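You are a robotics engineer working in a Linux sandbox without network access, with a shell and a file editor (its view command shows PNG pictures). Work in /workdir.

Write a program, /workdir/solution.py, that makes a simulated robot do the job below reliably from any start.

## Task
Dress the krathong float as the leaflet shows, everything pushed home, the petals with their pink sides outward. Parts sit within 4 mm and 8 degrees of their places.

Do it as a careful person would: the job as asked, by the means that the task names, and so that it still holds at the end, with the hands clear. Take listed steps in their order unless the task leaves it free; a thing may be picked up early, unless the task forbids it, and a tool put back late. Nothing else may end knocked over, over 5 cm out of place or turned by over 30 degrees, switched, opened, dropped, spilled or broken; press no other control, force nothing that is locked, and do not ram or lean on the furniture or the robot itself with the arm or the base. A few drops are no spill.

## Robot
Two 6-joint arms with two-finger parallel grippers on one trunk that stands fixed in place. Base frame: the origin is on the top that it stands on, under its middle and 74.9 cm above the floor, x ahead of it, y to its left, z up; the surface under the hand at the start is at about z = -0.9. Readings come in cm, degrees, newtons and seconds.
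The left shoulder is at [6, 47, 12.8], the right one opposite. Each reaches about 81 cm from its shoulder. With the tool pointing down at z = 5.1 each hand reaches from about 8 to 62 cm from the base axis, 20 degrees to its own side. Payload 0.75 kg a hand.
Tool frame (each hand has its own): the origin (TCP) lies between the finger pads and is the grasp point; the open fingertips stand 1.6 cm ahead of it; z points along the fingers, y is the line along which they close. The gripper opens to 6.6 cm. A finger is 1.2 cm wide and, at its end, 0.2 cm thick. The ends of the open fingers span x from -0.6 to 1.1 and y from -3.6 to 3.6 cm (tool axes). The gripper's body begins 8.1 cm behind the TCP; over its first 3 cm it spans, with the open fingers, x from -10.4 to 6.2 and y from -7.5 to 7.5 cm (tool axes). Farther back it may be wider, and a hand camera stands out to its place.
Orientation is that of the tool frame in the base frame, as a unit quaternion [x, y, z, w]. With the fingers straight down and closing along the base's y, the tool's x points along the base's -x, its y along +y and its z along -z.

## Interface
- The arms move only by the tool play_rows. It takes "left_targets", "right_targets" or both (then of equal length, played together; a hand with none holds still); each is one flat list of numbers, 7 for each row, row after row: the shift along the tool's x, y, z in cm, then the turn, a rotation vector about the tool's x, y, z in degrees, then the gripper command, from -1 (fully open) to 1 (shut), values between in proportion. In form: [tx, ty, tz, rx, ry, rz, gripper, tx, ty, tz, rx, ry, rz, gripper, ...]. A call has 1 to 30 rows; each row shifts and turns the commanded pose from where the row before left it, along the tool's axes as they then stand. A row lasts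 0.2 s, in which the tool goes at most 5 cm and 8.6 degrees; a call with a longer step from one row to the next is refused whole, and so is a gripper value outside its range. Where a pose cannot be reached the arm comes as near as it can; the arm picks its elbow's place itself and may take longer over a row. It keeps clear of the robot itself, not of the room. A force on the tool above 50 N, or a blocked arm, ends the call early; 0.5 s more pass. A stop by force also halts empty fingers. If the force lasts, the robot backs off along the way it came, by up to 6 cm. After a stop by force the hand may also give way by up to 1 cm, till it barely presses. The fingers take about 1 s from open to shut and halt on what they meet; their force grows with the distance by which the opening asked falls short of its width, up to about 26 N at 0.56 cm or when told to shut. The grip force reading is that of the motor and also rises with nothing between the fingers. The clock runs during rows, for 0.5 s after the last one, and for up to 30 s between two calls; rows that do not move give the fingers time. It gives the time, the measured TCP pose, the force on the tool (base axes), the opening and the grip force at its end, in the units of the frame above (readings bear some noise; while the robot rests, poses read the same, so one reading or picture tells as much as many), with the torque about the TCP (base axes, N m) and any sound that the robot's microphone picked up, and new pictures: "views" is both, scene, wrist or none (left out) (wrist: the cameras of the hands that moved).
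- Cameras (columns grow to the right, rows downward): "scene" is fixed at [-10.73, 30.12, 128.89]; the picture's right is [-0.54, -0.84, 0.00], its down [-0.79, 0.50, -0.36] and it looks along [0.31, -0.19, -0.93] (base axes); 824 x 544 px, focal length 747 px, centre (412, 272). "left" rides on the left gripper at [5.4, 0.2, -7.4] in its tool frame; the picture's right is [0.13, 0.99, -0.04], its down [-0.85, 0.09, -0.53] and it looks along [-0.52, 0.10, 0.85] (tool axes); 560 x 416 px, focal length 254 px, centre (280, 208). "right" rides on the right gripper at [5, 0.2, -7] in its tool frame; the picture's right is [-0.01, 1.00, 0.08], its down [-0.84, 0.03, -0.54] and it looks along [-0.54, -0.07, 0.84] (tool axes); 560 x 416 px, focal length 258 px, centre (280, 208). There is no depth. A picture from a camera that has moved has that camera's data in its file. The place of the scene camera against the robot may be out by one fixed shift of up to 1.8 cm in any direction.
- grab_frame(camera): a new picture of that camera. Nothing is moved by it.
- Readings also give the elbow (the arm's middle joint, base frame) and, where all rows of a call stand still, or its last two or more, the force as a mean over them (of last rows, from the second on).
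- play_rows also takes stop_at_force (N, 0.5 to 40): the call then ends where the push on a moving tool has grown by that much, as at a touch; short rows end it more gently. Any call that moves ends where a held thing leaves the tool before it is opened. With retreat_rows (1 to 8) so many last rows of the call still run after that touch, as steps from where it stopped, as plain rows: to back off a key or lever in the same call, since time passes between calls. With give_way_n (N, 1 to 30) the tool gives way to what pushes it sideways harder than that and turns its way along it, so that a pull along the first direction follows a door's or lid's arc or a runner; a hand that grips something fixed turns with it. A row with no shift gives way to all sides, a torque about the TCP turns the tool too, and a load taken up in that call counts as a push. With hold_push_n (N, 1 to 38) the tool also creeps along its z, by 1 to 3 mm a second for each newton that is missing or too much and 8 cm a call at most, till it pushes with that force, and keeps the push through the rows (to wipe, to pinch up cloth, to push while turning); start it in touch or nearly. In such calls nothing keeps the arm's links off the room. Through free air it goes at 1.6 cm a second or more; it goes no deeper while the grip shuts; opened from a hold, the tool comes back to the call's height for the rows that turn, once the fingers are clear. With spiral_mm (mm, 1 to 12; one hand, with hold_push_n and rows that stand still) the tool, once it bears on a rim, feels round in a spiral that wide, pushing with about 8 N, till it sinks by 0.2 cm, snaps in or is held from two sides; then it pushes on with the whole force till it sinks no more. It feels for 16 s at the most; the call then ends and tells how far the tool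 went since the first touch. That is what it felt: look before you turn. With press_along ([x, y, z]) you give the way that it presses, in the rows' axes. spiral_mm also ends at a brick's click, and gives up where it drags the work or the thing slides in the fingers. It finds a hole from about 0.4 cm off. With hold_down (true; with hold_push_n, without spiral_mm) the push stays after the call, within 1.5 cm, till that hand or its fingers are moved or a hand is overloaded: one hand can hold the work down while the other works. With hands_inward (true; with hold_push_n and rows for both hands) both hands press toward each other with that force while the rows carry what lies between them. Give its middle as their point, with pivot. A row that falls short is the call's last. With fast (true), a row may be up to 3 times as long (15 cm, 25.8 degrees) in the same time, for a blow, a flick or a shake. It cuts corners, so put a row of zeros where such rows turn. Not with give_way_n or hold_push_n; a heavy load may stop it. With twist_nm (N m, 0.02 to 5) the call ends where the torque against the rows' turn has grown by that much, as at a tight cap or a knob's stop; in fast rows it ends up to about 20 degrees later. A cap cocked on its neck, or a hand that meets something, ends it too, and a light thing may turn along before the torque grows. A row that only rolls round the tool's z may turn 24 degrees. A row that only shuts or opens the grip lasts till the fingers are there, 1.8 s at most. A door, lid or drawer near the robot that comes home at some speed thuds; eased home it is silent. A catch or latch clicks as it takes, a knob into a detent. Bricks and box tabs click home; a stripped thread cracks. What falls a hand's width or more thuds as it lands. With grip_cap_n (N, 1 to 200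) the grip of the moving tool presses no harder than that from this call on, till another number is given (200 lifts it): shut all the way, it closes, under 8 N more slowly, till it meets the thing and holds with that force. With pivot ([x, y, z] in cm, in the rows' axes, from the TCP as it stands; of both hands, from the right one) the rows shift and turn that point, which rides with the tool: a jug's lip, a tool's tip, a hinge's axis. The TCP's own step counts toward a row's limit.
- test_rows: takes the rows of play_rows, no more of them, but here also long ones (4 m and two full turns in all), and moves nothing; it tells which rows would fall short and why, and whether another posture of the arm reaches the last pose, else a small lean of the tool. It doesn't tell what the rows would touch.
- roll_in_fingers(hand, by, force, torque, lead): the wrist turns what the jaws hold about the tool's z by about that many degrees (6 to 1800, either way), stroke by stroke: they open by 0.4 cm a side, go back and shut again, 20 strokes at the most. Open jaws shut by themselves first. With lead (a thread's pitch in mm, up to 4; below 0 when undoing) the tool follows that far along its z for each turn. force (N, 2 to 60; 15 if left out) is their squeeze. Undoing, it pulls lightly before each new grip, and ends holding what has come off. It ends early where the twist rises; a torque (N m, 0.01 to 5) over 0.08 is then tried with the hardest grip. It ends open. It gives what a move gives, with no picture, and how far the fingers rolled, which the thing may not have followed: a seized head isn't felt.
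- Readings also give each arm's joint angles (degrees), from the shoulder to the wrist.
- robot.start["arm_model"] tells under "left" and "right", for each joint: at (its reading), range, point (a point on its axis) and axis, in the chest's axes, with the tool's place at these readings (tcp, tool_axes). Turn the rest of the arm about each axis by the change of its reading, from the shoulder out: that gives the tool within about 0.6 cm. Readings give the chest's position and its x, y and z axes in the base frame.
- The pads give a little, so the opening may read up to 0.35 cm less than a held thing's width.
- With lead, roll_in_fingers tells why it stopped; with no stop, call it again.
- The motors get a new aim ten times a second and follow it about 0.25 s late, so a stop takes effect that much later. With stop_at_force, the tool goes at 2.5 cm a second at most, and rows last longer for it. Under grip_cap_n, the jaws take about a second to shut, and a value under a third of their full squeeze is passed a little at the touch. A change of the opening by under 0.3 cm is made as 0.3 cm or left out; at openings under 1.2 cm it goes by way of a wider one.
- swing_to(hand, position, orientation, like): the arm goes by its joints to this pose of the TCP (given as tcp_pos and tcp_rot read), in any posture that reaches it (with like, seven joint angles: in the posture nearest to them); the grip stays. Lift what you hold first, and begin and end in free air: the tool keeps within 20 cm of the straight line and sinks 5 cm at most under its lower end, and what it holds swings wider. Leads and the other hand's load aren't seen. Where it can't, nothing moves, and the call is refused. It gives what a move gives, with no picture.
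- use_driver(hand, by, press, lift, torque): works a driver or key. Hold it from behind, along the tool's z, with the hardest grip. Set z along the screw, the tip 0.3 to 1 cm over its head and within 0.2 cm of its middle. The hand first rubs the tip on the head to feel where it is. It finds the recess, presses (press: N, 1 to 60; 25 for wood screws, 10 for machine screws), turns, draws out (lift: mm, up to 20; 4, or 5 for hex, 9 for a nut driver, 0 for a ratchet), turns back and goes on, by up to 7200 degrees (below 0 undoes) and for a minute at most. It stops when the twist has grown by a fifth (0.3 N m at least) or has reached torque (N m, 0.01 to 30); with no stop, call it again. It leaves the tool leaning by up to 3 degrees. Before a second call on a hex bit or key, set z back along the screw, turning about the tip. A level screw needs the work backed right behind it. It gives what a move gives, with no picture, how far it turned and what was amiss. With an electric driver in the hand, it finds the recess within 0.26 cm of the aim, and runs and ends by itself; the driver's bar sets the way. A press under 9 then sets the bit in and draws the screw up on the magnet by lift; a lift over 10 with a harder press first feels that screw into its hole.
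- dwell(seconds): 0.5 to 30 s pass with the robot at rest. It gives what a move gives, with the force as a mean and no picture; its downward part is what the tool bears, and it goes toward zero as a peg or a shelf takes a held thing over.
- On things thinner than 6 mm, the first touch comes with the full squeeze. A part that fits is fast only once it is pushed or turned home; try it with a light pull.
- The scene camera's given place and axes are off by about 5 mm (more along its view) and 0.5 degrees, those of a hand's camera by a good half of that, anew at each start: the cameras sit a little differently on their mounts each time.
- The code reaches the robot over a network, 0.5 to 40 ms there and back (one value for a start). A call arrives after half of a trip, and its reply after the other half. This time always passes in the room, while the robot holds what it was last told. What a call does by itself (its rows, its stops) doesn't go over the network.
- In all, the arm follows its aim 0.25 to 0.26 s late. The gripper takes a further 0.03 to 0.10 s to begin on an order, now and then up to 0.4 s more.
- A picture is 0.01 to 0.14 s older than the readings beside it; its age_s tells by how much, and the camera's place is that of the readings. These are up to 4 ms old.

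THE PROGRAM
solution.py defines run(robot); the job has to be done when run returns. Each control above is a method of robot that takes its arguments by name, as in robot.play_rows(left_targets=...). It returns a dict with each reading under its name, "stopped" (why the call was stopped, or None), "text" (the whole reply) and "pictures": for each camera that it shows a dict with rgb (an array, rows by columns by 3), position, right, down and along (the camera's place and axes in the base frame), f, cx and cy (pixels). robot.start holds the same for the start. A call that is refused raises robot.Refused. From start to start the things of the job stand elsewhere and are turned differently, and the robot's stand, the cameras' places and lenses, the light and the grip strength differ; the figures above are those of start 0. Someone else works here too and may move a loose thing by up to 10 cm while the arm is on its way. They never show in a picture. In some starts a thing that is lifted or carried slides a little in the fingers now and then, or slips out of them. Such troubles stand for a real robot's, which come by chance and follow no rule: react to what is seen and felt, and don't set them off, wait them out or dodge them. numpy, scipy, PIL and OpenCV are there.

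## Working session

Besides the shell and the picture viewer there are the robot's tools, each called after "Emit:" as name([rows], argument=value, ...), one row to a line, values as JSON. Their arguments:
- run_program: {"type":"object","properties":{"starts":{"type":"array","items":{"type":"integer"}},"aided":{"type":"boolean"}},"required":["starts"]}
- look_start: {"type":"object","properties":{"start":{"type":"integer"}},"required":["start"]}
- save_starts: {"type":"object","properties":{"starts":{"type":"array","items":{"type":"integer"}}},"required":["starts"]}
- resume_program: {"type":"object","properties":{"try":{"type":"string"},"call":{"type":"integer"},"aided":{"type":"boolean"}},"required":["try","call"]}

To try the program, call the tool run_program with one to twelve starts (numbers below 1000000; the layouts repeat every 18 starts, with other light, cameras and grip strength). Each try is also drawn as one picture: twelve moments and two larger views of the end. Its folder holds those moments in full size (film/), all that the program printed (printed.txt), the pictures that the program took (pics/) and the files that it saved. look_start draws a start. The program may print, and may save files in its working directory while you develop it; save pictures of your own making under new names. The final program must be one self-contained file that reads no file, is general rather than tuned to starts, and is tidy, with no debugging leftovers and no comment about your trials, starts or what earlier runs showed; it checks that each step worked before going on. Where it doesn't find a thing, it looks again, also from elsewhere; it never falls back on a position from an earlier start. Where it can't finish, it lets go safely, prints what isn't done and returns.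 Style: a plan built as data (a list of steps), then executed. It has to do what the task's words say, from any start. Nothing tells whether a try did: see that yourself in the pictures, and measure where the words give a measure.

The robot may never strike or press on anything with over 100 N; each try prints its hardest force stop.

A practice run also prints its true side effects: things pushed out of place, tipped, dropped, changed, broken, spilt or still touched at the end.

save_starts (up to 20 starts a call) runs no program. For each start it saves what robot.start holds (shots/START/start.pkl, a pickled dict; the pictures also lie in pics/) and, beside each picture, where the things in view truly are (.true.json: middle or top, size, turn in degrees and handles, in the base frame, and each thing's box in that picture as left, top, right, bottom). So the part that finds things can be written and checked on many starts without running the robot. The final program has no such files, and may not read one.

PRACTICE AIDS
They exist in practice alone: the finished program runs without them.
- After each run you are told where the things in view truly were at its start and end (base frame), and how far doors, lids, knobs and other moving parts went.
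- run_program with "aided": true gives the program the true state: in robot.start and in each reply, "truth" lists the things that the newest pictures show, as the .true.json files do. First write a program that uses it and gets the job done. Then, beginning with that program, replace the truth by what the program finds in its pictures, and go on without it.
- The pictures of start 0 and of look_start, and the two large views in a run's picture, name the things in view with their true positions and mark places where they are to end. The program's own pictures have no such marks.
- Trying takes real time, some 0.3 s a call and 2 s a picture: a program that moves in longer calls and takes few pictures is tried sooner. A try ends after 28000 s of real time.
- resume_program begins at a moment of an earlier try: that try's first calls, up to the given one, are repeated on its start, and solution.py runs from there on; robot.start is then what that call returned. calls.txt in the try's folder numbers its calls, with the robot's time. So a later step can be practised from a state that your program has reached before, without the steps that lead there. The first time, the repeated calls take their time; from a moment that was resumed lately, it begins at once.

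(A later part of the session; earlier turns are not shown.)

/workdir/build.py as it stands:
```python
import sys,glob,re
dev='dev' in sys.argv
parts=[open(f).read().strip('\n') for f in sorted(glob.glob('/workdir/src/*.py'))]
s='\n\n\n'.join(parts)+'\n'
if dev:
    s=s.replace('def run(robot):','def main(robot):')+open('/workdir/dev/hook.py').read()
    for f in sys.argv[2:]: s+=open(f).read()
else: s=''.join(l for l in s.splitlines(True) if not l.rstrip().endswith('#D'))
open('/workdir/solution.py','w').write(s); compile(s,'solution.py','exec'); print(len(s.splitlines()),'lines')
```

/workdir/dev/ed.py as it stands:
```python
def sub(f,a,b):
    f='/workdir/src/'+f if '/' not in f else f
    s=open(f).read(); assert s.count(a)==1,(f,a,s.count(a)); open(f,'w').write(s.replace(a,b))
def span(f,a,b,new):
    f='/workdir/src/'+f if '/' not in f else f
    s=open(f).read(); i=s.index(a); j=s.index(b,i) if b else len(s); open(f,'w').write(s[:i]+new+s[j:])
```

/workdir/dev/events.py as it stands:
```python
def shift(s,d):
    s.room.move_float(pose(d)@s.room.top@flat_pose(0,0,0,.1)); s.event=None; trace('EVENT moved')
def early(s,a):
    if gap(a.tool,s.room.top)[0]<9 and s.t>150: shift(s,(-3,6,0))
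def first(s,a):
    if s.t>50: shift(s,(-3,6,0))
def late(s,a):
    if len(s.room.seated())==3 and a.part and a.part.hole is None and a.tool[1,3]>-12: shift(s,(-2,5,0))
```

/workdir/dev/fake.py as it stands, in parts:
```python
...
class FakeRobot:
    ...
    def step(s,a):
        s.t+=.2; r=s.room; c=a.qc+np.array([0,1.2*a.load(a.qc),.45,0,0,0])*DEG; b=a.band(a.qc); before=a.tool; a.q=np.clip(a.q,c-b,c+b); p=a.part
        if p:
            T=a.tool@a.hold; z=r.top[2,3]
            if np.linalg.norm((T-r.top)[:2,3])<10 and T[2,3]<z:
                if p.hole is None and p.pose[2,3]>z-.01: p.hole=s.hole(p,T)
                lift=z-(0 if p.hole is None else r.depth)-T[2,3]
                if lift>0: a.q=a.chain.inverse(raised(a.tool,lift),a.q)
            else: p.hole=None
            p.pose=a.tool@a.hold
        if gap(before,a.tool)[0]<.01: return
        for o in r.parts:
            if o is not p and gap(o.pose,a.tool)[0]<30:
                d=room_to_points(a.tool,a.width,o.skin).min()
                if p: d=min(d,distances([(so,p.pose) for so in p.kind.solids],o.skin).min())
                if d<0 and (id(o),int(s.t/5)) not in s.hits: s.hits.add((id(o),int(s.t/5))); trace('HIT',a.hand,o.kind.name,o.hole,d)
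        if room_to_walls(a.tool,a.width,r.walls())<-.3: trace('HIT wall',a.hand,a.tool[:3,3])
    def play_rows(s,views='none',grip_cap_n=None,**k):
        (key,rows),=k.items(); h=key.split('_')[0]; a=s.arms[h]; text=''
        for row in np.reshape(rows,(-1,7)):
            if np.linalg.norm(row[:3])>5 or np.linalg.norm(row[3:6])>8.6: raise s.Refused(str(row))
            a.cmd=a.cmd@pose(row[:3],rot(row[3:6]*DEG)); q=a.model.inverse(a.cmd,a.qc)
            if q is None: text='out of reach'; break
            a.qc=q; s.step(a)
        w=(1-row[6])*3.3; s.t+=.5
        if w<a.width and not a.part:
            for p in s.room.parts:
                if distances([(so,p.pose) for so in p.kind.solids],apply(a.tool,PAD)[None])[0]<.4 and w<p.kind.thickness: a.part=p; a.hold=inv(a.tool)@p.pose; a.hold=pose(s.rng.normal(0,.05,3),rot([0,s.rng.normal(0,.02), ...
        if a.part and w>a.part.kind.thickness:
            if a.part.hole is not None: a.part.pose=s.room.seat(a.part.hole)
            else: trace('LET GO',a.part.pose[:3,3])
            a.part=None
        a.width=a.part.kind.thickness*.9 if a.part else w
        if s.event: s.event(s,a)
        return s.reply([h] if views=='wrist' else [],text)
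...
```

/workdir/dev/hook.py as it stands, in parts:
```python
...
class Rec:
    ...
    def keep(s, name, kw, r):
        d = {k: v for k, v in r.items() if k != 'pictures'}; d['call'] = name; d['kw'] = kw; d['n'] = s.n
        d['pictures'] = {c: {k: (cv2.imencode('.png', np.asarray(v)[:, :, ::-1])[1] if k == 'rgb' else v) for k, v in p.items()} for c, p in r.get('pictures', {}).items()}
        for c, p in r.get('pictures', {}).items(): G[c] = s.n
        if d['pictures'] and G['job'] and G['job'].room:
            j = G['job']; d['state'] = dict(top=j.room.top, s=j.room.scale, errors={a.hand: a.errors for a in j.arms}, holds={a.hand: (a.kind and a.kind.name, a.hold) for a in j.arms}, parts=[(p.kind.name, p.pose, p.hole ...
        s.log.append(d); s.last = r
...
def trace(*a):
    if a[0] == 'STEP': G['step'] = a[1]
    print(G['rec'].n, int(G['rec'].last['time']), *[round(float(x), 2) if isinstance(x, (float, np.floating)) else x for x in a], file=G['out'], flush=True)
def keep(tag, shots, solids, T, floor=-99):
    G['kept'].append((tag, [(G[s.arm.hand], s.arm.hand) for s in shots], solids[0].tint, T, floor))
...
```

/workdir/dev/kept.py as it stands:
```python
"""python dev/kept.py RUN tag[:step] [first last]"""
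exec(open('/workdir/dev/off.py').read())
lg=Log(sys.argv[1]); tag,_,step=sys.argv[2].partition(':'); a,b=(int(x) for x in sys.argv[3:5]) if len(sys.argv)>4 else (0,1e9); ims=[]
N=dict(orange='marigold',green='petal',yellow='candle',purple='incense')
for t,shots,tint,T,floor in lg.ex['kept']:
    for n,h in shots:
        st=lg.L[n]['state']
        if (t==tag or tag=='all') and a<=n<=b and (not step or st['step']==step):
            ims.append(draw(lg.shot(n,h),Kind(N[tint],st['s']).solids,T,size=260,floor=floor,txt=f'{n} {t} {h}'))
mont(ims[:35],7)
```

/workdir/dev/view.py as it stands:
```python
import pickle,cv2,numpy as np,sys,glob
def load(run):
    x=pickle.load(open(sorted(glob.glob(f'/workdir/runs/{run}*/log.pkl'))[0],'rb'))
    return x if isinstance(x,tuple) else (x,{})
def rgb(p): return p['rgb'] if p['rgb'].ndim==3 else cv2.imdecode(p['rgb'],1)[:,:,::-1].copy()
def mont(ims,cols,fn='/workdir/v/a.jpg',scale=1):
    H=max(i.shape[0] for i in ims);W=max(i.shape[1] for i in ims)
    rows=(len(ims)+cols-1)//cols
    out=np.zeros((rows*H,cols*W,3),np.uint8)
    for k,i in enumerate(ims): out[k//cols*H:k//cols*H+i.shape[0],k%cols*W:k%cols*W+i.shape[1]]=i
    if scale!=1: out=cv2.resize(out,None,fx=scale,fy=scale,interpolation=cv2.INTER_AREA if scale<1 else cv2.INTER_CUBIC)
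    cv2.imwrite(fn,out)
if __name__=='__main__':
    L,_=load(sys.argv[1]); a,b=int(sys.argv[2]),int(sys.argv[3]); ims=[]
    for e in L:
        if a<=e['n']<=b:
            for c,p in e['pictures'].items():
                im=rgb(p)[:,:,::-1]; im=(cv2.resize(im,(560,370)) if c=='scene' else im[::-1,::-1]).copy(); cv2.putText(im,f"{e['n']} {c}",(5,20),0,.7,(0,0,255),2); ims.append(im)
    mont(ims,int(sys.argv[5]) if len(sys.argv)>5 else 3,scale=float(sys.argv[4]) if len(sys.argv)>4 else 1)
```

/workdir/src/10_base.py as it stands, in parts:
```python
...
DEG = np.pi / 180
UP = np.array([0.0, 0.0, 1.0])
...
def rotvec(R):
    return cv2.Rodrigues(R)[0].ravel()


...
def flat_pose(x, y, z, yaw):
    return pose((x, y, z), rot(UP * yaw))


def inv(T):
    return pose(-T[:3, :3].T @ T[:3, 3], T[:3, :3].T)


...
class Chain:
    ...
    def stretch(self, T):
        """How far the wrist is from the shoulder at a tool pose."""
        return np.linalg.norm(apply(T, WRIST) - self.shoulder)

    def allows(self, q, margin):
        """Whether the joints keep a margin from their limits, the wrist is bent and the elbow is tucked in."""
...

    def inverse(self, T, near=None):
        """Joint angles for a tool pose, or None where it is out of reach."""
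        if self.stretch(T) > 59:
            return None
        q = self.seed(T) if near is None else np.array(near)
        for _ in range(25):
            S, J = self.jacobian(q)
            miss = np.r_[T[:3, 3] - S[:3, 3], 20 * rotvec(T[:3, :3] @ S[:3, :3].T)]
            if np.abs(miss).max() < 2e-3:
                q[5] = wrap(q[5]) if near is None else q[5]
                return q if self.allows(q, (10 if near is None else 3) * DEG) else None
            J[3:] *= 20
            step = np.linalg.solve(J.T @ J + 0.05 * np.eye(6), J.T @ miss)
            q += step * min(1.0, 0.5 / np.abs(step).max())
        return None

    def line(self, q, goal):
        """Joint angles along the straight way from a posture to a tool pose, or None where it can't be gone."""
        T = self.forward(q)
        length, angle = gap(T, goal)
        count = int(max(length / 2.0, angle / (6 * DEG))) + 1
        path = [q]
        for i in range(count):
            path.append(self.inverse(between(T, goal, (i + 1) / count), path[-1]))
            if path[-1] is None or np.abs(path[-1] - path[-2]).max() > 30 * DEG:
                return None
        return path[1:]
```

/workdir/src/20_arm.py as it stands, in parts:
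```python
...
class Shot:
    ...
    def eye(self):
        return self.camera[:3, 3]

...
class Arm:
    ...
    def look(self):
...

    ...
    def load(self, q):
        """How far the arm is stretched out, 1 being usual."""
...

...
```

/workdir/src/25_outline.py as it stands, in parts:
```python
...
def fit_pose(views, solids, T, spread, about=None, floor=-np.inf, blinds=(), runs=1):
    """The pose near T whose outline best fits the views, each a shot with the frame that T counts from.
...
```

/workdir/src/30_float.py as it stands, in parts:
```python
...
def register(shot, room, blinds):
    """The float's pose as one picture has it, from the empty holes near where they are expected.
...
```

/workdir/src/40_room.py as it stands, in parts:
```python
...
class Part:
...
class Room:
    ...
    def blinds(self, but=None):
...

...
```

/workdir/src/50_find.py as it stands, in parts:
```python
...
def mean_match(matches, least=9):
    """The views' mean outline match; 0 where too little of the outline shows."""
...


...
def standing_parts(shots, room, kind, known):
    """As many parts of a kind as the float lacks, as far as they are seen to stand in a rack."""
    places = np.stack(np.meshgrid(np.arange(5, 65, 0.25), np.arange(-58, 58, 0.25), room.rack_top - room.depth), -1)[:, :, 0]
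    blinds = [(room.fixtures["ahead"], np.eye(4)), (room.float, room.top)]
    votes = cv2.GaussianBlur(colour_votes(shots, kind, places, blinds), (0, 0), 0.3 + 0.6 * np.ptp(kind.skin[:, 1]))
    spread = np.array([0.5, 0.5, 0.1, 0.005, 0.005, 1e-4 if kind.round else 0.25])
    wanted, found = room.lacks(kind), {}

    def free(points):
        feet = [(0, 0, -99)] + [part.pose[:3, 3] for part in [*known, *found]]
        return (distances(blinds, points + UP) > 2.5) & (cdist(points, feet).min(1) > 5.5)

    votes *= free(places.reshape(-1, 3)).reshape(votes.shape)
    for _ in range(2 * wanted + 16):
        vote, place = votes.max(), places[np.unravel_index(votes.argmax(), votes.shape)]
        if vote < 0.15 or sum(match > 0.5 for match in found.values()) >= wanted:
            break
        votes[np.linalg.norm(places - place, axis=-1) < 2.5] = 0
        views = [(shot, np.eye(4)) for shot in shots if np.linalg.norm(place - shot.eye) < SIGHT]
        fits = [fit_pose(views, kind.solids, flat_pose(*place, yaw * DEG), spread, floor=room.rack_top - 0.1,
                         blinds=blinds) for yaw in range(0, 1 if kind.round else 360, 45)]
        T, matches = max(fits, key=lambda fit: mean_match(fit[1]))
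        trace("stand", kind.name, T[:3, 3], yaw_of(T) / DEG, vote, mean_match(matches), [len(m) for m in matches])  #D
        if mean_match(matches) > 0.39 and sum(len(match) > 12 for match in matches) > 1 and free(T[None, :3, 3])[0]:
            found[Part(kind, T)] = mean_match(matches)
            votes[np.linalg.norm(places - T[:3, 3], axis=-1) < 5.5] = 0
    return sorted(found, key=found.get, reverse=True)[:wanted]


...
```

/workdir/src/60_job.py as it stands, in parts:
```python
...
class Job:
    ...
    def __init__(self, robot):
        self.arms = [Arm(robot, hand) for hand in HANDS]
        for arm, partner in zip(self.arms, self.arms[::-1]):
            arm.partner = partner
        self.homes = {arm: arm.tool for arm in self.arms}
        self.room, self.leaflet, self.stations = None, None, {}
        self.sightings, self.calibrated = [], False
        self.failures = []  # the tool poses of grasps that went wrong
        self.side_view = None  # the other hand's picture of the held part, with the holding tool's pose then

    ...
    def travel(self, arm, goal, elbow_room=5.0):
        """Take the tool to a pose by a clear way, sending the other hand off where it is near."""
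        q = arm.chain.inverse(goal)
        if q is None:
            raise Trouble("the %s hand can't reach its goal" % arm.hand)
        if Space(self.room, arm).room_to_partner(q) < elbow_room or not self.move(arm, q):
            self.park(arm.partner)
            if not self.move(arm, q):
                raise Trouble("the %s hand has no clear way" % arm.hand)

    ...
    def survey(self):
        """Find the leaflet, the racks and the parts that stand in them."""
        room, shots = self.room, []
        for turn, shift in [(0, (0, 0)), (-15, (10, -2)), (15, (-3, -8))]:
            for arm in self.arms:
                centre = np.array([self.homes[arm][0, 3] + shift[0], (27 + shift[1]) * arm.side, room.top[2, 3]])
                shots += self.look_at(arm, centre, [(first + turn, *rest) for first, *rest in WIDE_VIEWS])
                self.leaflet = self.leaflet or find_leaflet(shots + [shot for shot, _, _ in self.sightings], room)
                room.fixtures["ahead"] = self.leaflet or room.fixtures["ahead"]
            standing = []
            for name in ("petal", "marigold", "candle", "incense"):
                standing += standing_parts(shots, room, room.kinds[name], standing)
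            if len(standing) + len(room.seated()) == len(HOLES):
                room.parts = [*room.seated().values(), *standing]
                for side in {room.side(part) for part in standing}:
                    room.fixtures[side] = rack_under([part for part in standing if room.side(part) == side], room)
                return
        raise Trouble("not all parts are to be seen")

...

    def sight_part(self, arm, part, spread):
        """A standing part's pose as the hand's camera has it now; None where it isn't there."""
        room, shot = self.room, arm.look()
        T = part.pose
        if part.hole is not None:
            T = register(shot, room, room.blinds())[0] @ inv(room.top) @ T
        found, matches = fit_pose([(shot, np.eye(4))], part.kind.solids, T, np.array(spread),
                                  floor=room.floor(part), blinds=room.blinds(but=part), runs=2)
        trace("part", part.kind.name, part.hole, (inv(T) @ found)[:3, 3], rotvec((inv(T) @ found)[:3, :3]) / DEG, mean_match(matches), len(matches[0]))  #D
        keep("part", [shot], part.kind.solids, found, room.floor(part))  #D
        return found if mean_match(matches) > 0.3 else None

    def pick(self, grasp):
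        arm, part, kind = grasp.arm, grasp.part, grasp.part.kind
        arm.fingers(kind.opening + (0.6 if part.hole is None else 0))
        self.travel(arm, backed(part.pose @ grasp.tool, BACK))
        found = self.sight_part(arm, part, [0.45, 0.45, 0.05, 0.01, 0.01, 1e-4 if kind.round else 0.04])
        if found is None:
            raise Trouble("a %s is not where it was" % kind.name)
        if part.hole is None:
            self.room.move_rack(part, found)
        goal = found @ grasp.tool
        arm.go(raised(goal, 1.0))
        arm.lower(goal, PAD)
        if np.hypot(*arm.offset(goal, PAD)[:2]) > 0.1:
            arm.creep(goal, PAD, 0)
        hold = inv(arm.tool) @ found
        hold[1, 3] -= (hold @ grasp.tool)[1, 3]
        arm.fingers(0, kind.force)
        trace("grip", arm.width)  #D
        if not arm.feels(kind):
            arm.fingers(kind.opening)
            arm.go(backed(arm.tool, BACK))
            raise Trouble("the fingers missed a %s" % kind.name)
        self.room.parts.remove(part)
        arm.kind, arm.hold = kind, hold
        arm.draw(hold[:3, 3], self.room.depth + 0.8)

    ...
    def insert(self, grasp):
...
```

```bash
cd /workdir && for s in 0 5 14; do grep -v creep runs/F_start${s}_/trace.txt | grep -B5 TROUBLE | cut -c1-140; done; grep "stand incense" runs/F_start0_/trace.txt | head -8 | cut -c1-120
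```

```text
858 1238 STEP release
861 1243 register [16] [16] [ 0.09  0.18  0.   -0.    0.   -0.  ] 0.0
861 1243 part incense 15 [-0.    0.    0.06] [-0.07 -0.04 -0.  ] 0.76 112
861 1243 STEP pick
866 1251 part incense None [ 0.3   1.06 -0.  ] [-0.46 -0.03 -0.  ] 0.01 101
866 1251 TROUBLE a incense is not where it was
--
932 1425 stand incense [28.64  9.36 -0.53] 0.01 0.19 0.14 [54, 63, 65, 60, 0, 0, 55, 25, 64, 18, 0, 0, 60, 67, 65, 78, 0, 43, 0]
932 1425 stand incense [ 34.53 -12.94  -0.13] -0.0 0.19 0.11 [0, 0, 59, 68, 24, 60, 0, 0, 60, 5, 70, 63, 53, 45, 0, 65, 71, 71, 84]
932 1425 stand incense [31.88 14.32 -0.21] -0.0 0.19 0.11 [59, 67, 55, 66, 0, 0, 60, 30, 64, 56, 0, 0, 62, 70, 69, 81, 0, 22, 0]
932 1425 stand incense [ 36.91 -14.44   0.22] 0.0 0.19 0.13 [0, 0, 63, 71, 57, 50, 0, 0, 65, 73, 56, 69, 34, 0, 66, 74, 70, 84]
932 1425 stand incense [25.63 -6.08 -0.42] 0.0 0.19 0.1 [0, 1, 0, 54, 0, 69, 32, 0, 0, 0, 8, 18, 26, 0, 0, 60, 0, 60, 16, 59, 77]
932 1425 TROUBLE not all parts are to be seen
475 751 part petal None [ 0.07 -0.07  0.03] [-0.17 -0.54  0.13] 0.7 147
483 758 grip 0.79
490 763 STEP gauge
497 781 gauge petal [2.64 0.07 4.49] [-0.15  0.07  0.03] [ 0.47 -1.59  0.27] [0.69 0.75] 0.79
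497 781 STEP insert
497 781 TROUBLE the left hand can't reach its goal
335 542 STEP release
338 546 register [ 0 14 16  8] [ 0  8 14 16] [ 0.08  0.14  0.05  0.01 -0.01 -0.13] 0.25
338 546 part petal 1 [-0.    0.01  0.03] [ 0.09  0.08 -0.08] 0.75 168
338 546 STEP pick
341 551 part petal None [-0.02 -0.1   0.01] [-0.11  0.13  0.33] 0.26 103
341 551 TROUBLE a petal is not where it was
--
543 870 SUNK petal 5 0 1.98
543 870 STEP release
546 874 register [15  0 14 16  8] [ 0  8 14 15 16] [ 0.09 -0.18 -0.06  0.01 -0.01  0.04] 0.19
546 874 part petal 5 [ 0.01  0.   -0.02] [-0.53  0.08  0.27] 0.78 93
546 874 STEP pick
547 875 TROUBLE the right hand can't reach its goal
61 152 stand incense [ 48.43 -24.61  -0.44] 0.0 0.7 0.72 [12, 65, 61, 60]
61 152 stand incense [ 49.44 -32.59  -0.49] 0.0 0.69 0.74 [39, 0, 61, 57]
61 152 stand incense [ 47.92 -16.92  -0.42] -0.0 0.51 0.74 [0, 57, 62, 61, 5]
61 152 stand incense [ 55.73 -27.85  -0.53] 0.0 0.24 0.44 [14, 0, 56, 52]
61 152 stand incense [ 44.17 -31.46  -0.32] 0.0 0.23 0.18 [36, 21, 63, 60]
61 152 stand incense [ 56.57 -34.16  -0.51] 0.0 0.22 0.31 [46, 0, 54]
61 152 stand incense [ 59.27 -34.77  -0.46] 0.0 0.21 0.29 [48, 0, 53]
61 152 stand incense [ 53.54 -33.49  -0.61] 0.0 0.2 0.24 [44, 0, 57, 52]
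```

```bash
cd /workdir && grep -E "part (incense|candle|marigold) None|LET|stage inc" runs/F_start0_/trace.txt | cut -c1-140; awk '$1>866' runs/F_start0_/trace.txt | grep "stand inc" | head -3 | cut -c1-120;  python - <<'E'
exec(open('/workdir/dev/off.py').read())
ims=[]
for r,n in(('F_start0_',866),('F_start14_',341)):
    L,_=load(r); ims.append(rgb(list(L[n]['pictures'].values())[0])[::-1,::-1,::-1])
mont(ims,2)
E
```

```text
108 264 stage incense 5.9 [('r', None, 14, 12.1, 20), ('r', None, 15, 12.1, 20), ('r', None, 16, 12.1, 20)]
111 269 part marigold None [ 0.05 -0.03 -0.03] [-0.05  0.04 -0.  ] 0.62 69
150 318 part marigold None [-0.02  0.01 -0.03] [0.05 0.05 0.  ] 0.61 70
186 360 part marigold None [-0.   -0.01 -0.03] [-0.07  0.04 -0.  ] 0.62 69
222 401 part marigold None [-0.01 -0.   -0.03] [0.02 0.03 0.  ] 0.61 70
258 446 part marigold None [ 0.02  0.   -0.03] [ 0.01  0.01 -0.  ] 0.61 69
734 1088 part candle None [-0.03  0.02  0.02] [0.02 0.11 0.  ] 0.58 69
778 1146 part incense None [ 0.09 -0.01  0.01] [-0.02  0.07 -0.  ] 0.75 115
822 1199 part incense None [-0.02 -0.    0.  ] [-0.02  0.06 -0.  ] 0.75 115
866 1251 part incense None [ 0.3   1.06 -0.  ] [-0.46 -0.03 -0.  ] 0.01 101
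895 1328 stand incense [ 47.88 -16.96  -0.42] -0.0 0.53 0.74 [0, 57, 62, 61, 5]
895 1328 stand incense [ 37.68 -13.25  -0.39] 0.0 0.37 0.2 [5, 0, 58, 66, 18, 48]
895 1328 stand incense [ 34.36 -13.96  -0.08] -0.0 0.36 0.16 [0, 0, 60, 69, 25, 59]
```

View /workdir/v/a.jpg

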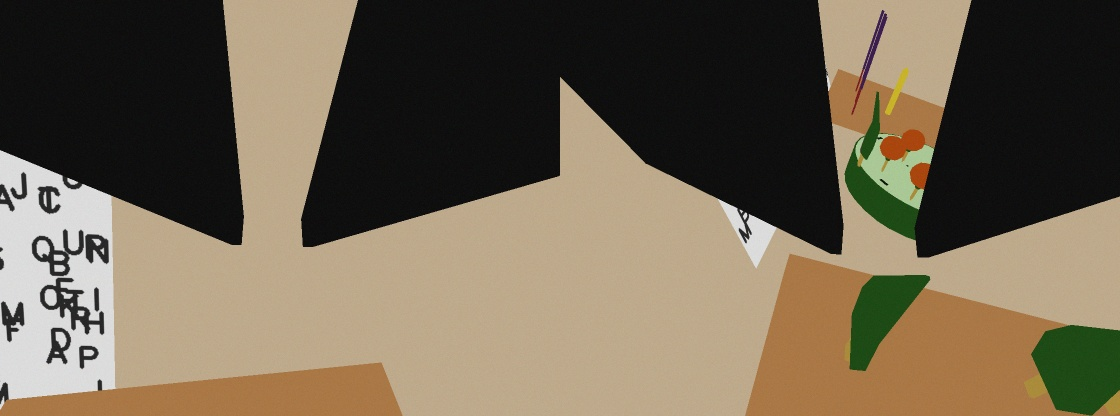

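```bash
cd /workdir && python dev/kept.py F_start14_ part:pick 290 460
```

```text
(no output)
```

View /workdir/v/a.jpg

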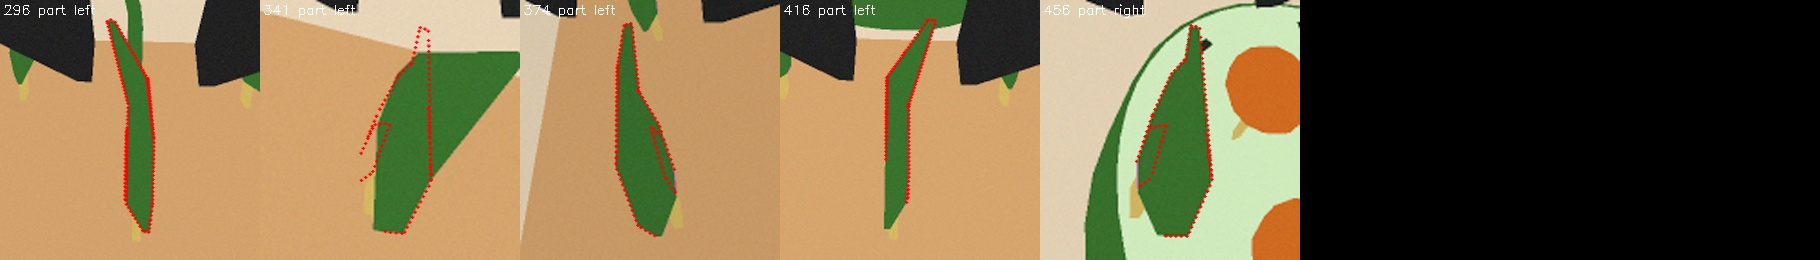

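```bash
cd /workdir && grep "stand petal" runs/F_start14_/trace.txt | awk '{s=$0; gsub(/\[ */,"[",s); split(s,a,"] "); split(a[2],b," "); if (b[3]>0.35) print s }' | head -18 | cut -c1-120; python dev/view.py F_start14_ 41 62 0.6 4
```

```text
61 153 stand petal [40.76 26.21  0.11] 5.23 0.74 0.58 [18, 14, 39, 39, 0]
61 153 stand petal [39.21 36.52  0.24] -174.46 0.71 0.61 [56, 58, 3, 51]
61 153 stand petal [33.06 25.33  0.27] -173.86 0.67 0.57 [58, 55, 56, 57, 0]
61 153 stand petal [31.98 35.72  0.28] -173.89 0.67 0.54 [66, 58, 45, 48]
61 153 stand petal [25.86 24.43  0.34] -174.21 0.6 0.6 [65, 62, 56, 57, 0]
61 153 stand petal [24.68 34.93  0.3 ] -174.4 0.58 0.6 [73, 69, 55, 54, 0]
61 153 stand petal [17.51 34.11  0.32] -174.22 0.58 0.67 [52, 19, 64, 59, 0]
61 153 stand petal [18.71 23.65  0.3 ] -174.07 0.57 0.66 [46, 63, 66, 60, 0]
371 629 stand petal [40.79 26.23  0.14] 5.75 0.74 0.58 [19, 14, 39, 39, 0]
371 629 stand petal [39.24 36.55  0.29] -173.79 0.7 0.62 [56, 58, 2, 51]
371 629 stand petal [32.01 35.74  0.31] -174.08 0.67 0.54 [67, 58, 44, 49]
371 629 stand petal [25.9  24.45  0.34] -173.82 0.61 0.6 [65, 62, 56, 58, 0]
371 629 stand petal [24.7  34.93  0.33] -174.27 0.59 0.61 [73, 70, 55, 54, 0]
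371 629 stand petal [17.53 34.13  0.32] -173.94 0.58 0.68 [51, 19, 65, 57, 0]
371 629 stand petal [18.74 23.64  0.31] -174.0 0.57 0.66 [46, 63, 66, 60, 0]
576 948 stand petal [25.9  24.45  0.35] -173.97 0.6 0.6 [65, 62, 56, 58, 0]
576 948 stand petal [24.7  34.92  0.34] -174.2 0.59 0.61 [73, 70, 55, 54, 0]
576 948 stand petal [17.53 34.13  0.32] -173.94 0.58 0.67 [51, 19, 65, 57, 0]
```

View /workdir/v/a.jpg

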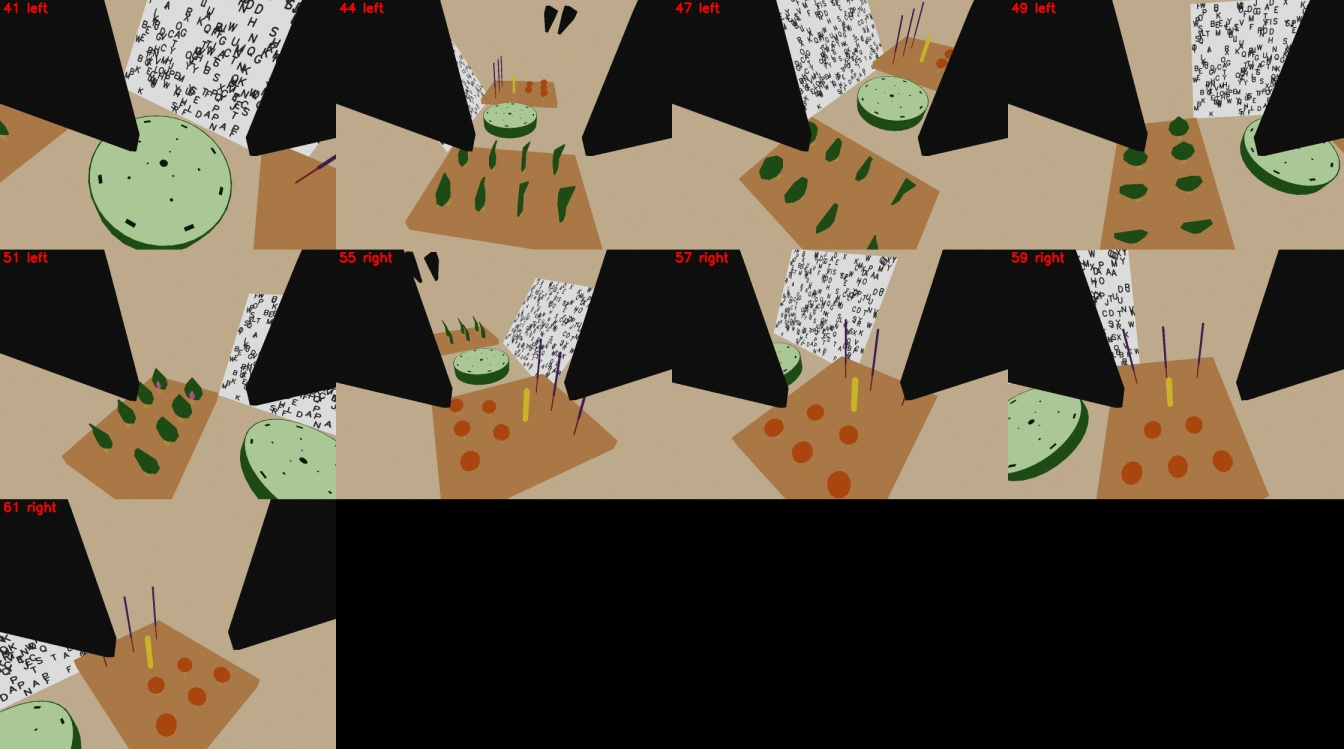

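```bash
cd /workdir && cat > /tmp/e.py <<'E'
import sys; sys.path.insert(0,'/workdir/dev')
from ed import *
sub('10_base.py',"def inverse(self, T, near=None):","def inverse(self, T, near=None, margin=10 * DEG):")
sub('10_base.py',"if self.stretch(T) > 59:","if self.stretch(T) > 60 - 6 * margin:")
sub('10_base.py',"self.allows(q, (10 if near is None else 3) * DEG)","self.allows(q, margin)")
sub('10_base.py',"(i + 1) / count), path[-1]))","(i + 1) / count), path[-1], 2.5 * DEG))")
sub('60_job.py',"        q = arm.chain.inverse(goal)\n","        q = arm.chain.inverse(goal, margin=4 * DEG)\n")
sub('50_find.py',"points + UP) > 2.5)","points + UP) > 0.5)")
sub('50_find.py',"sum(match > 0.5 for match in found.values())","sum(match > 0.5 for _, match in found.values())")
sub('50_find.py',"found[Part(kind, T)] = mean_match(matches)","found[Part(kind, T)] = mean_match(matches) + 0.5 * vote, mean_match(matches)")
span('60_job.py',"    def sight_part(","    def pick(",'''    def sight_part(self, arm, part, spread):
        """A standing part's pose as the hand's camera has it now; None where it isn't there, or not that way round."""
        room, T, shot = self.room, part.pose, arm.look()
        if part.hole is not None:
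            T = register(shot, room, room.blinds())[0] @ inv(room.top) @ T
        fits = [fit_pose([(shot, np.eye(4))], part.kind.solids, T @ flat_pose(0, 0, 0, turn), np.array(spread),
                         floor=room.floor(part), blinds=room.blinds(but=part), runs=2)
                for turn in ((0,) if part.kind.round else (0, np.pi))]
        scores = [mean_match(matches) for _, matches in fits]
        trace("part", part.kind.name, part.hole, (inv(T) @ fits[0][0])[:3, 3], rotvec((inv(T) @ fits[0][0])[:3, :3]) / DEG, np.array(scores))  #D
        keep("part", [shot], part.kind.solids, fits[0][0], room.floor(part))  #D
        if scores[0] >= max(0.3, *scores):
            return fits[0][0]
        self.close_ups = [shot]
        return None

''')
sub('60_job.py',"        room, shots = self.room, []\n","        room, shots, self.close_ups = self.room, self.close_ups, []\n")
sub('60_job.py',"        self.side_view = None  #","        self.close_ups = []  # pictures in which a part was not as expected\n        self.side_view = None  #")
E
python /tmp/e.py && python build.py dev; python dev/fake.py 0,5 > /tmp/a & python dev/fake.py 14,12; wait; cat /tmp/a; grep -hE "no view|TROUBLE|HIT" runs/F_start{0,5,14,12}_/trace.txt | cut -c1-100 | head -30
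```

```text
1645 lines
14 seated 17 hits 0 miss 0 noview 0 trouble 1 925 1378 END 82.15 81.89
12 seated 17 hits 1 miss 0 noview 0 trouble 0 881 1291 END 67.82 149.43
0 seated 17 hits 0 miss 0 noview 0 trouble 0 910 1307 END 63.81 63.87
5 seated 17 hits 0 miss 0 noview 0 trouble 1 918 1362 END 72.82 136.58
501 788 TROUBLE the left hand was stopped
341 551 TROUBLE a petal is not where it was
494 762 HIT left marigold 9 -0.05
```

```bash
cd /workdir && sed -i 's/a.model.inverse(a.cmd,a.qc)/a.model.inverse(a.cmd,a.qc,-.02)/; s/a.chain.inverse(raised(a.tool,lift),a.q)/a.chain.inverse(raised(a.tool,lift),a.q,-.1)/' dev/fake.py && python dev/fake.py 5; grep -v creep runs/F_start5_/trace.txt | grep -B4 TROUBLE | cut -c1-140
```

```text
5 seated 17 hits 1 miss 0 noview 0 trouble 0 903 1323 END 71.39 71.68
```

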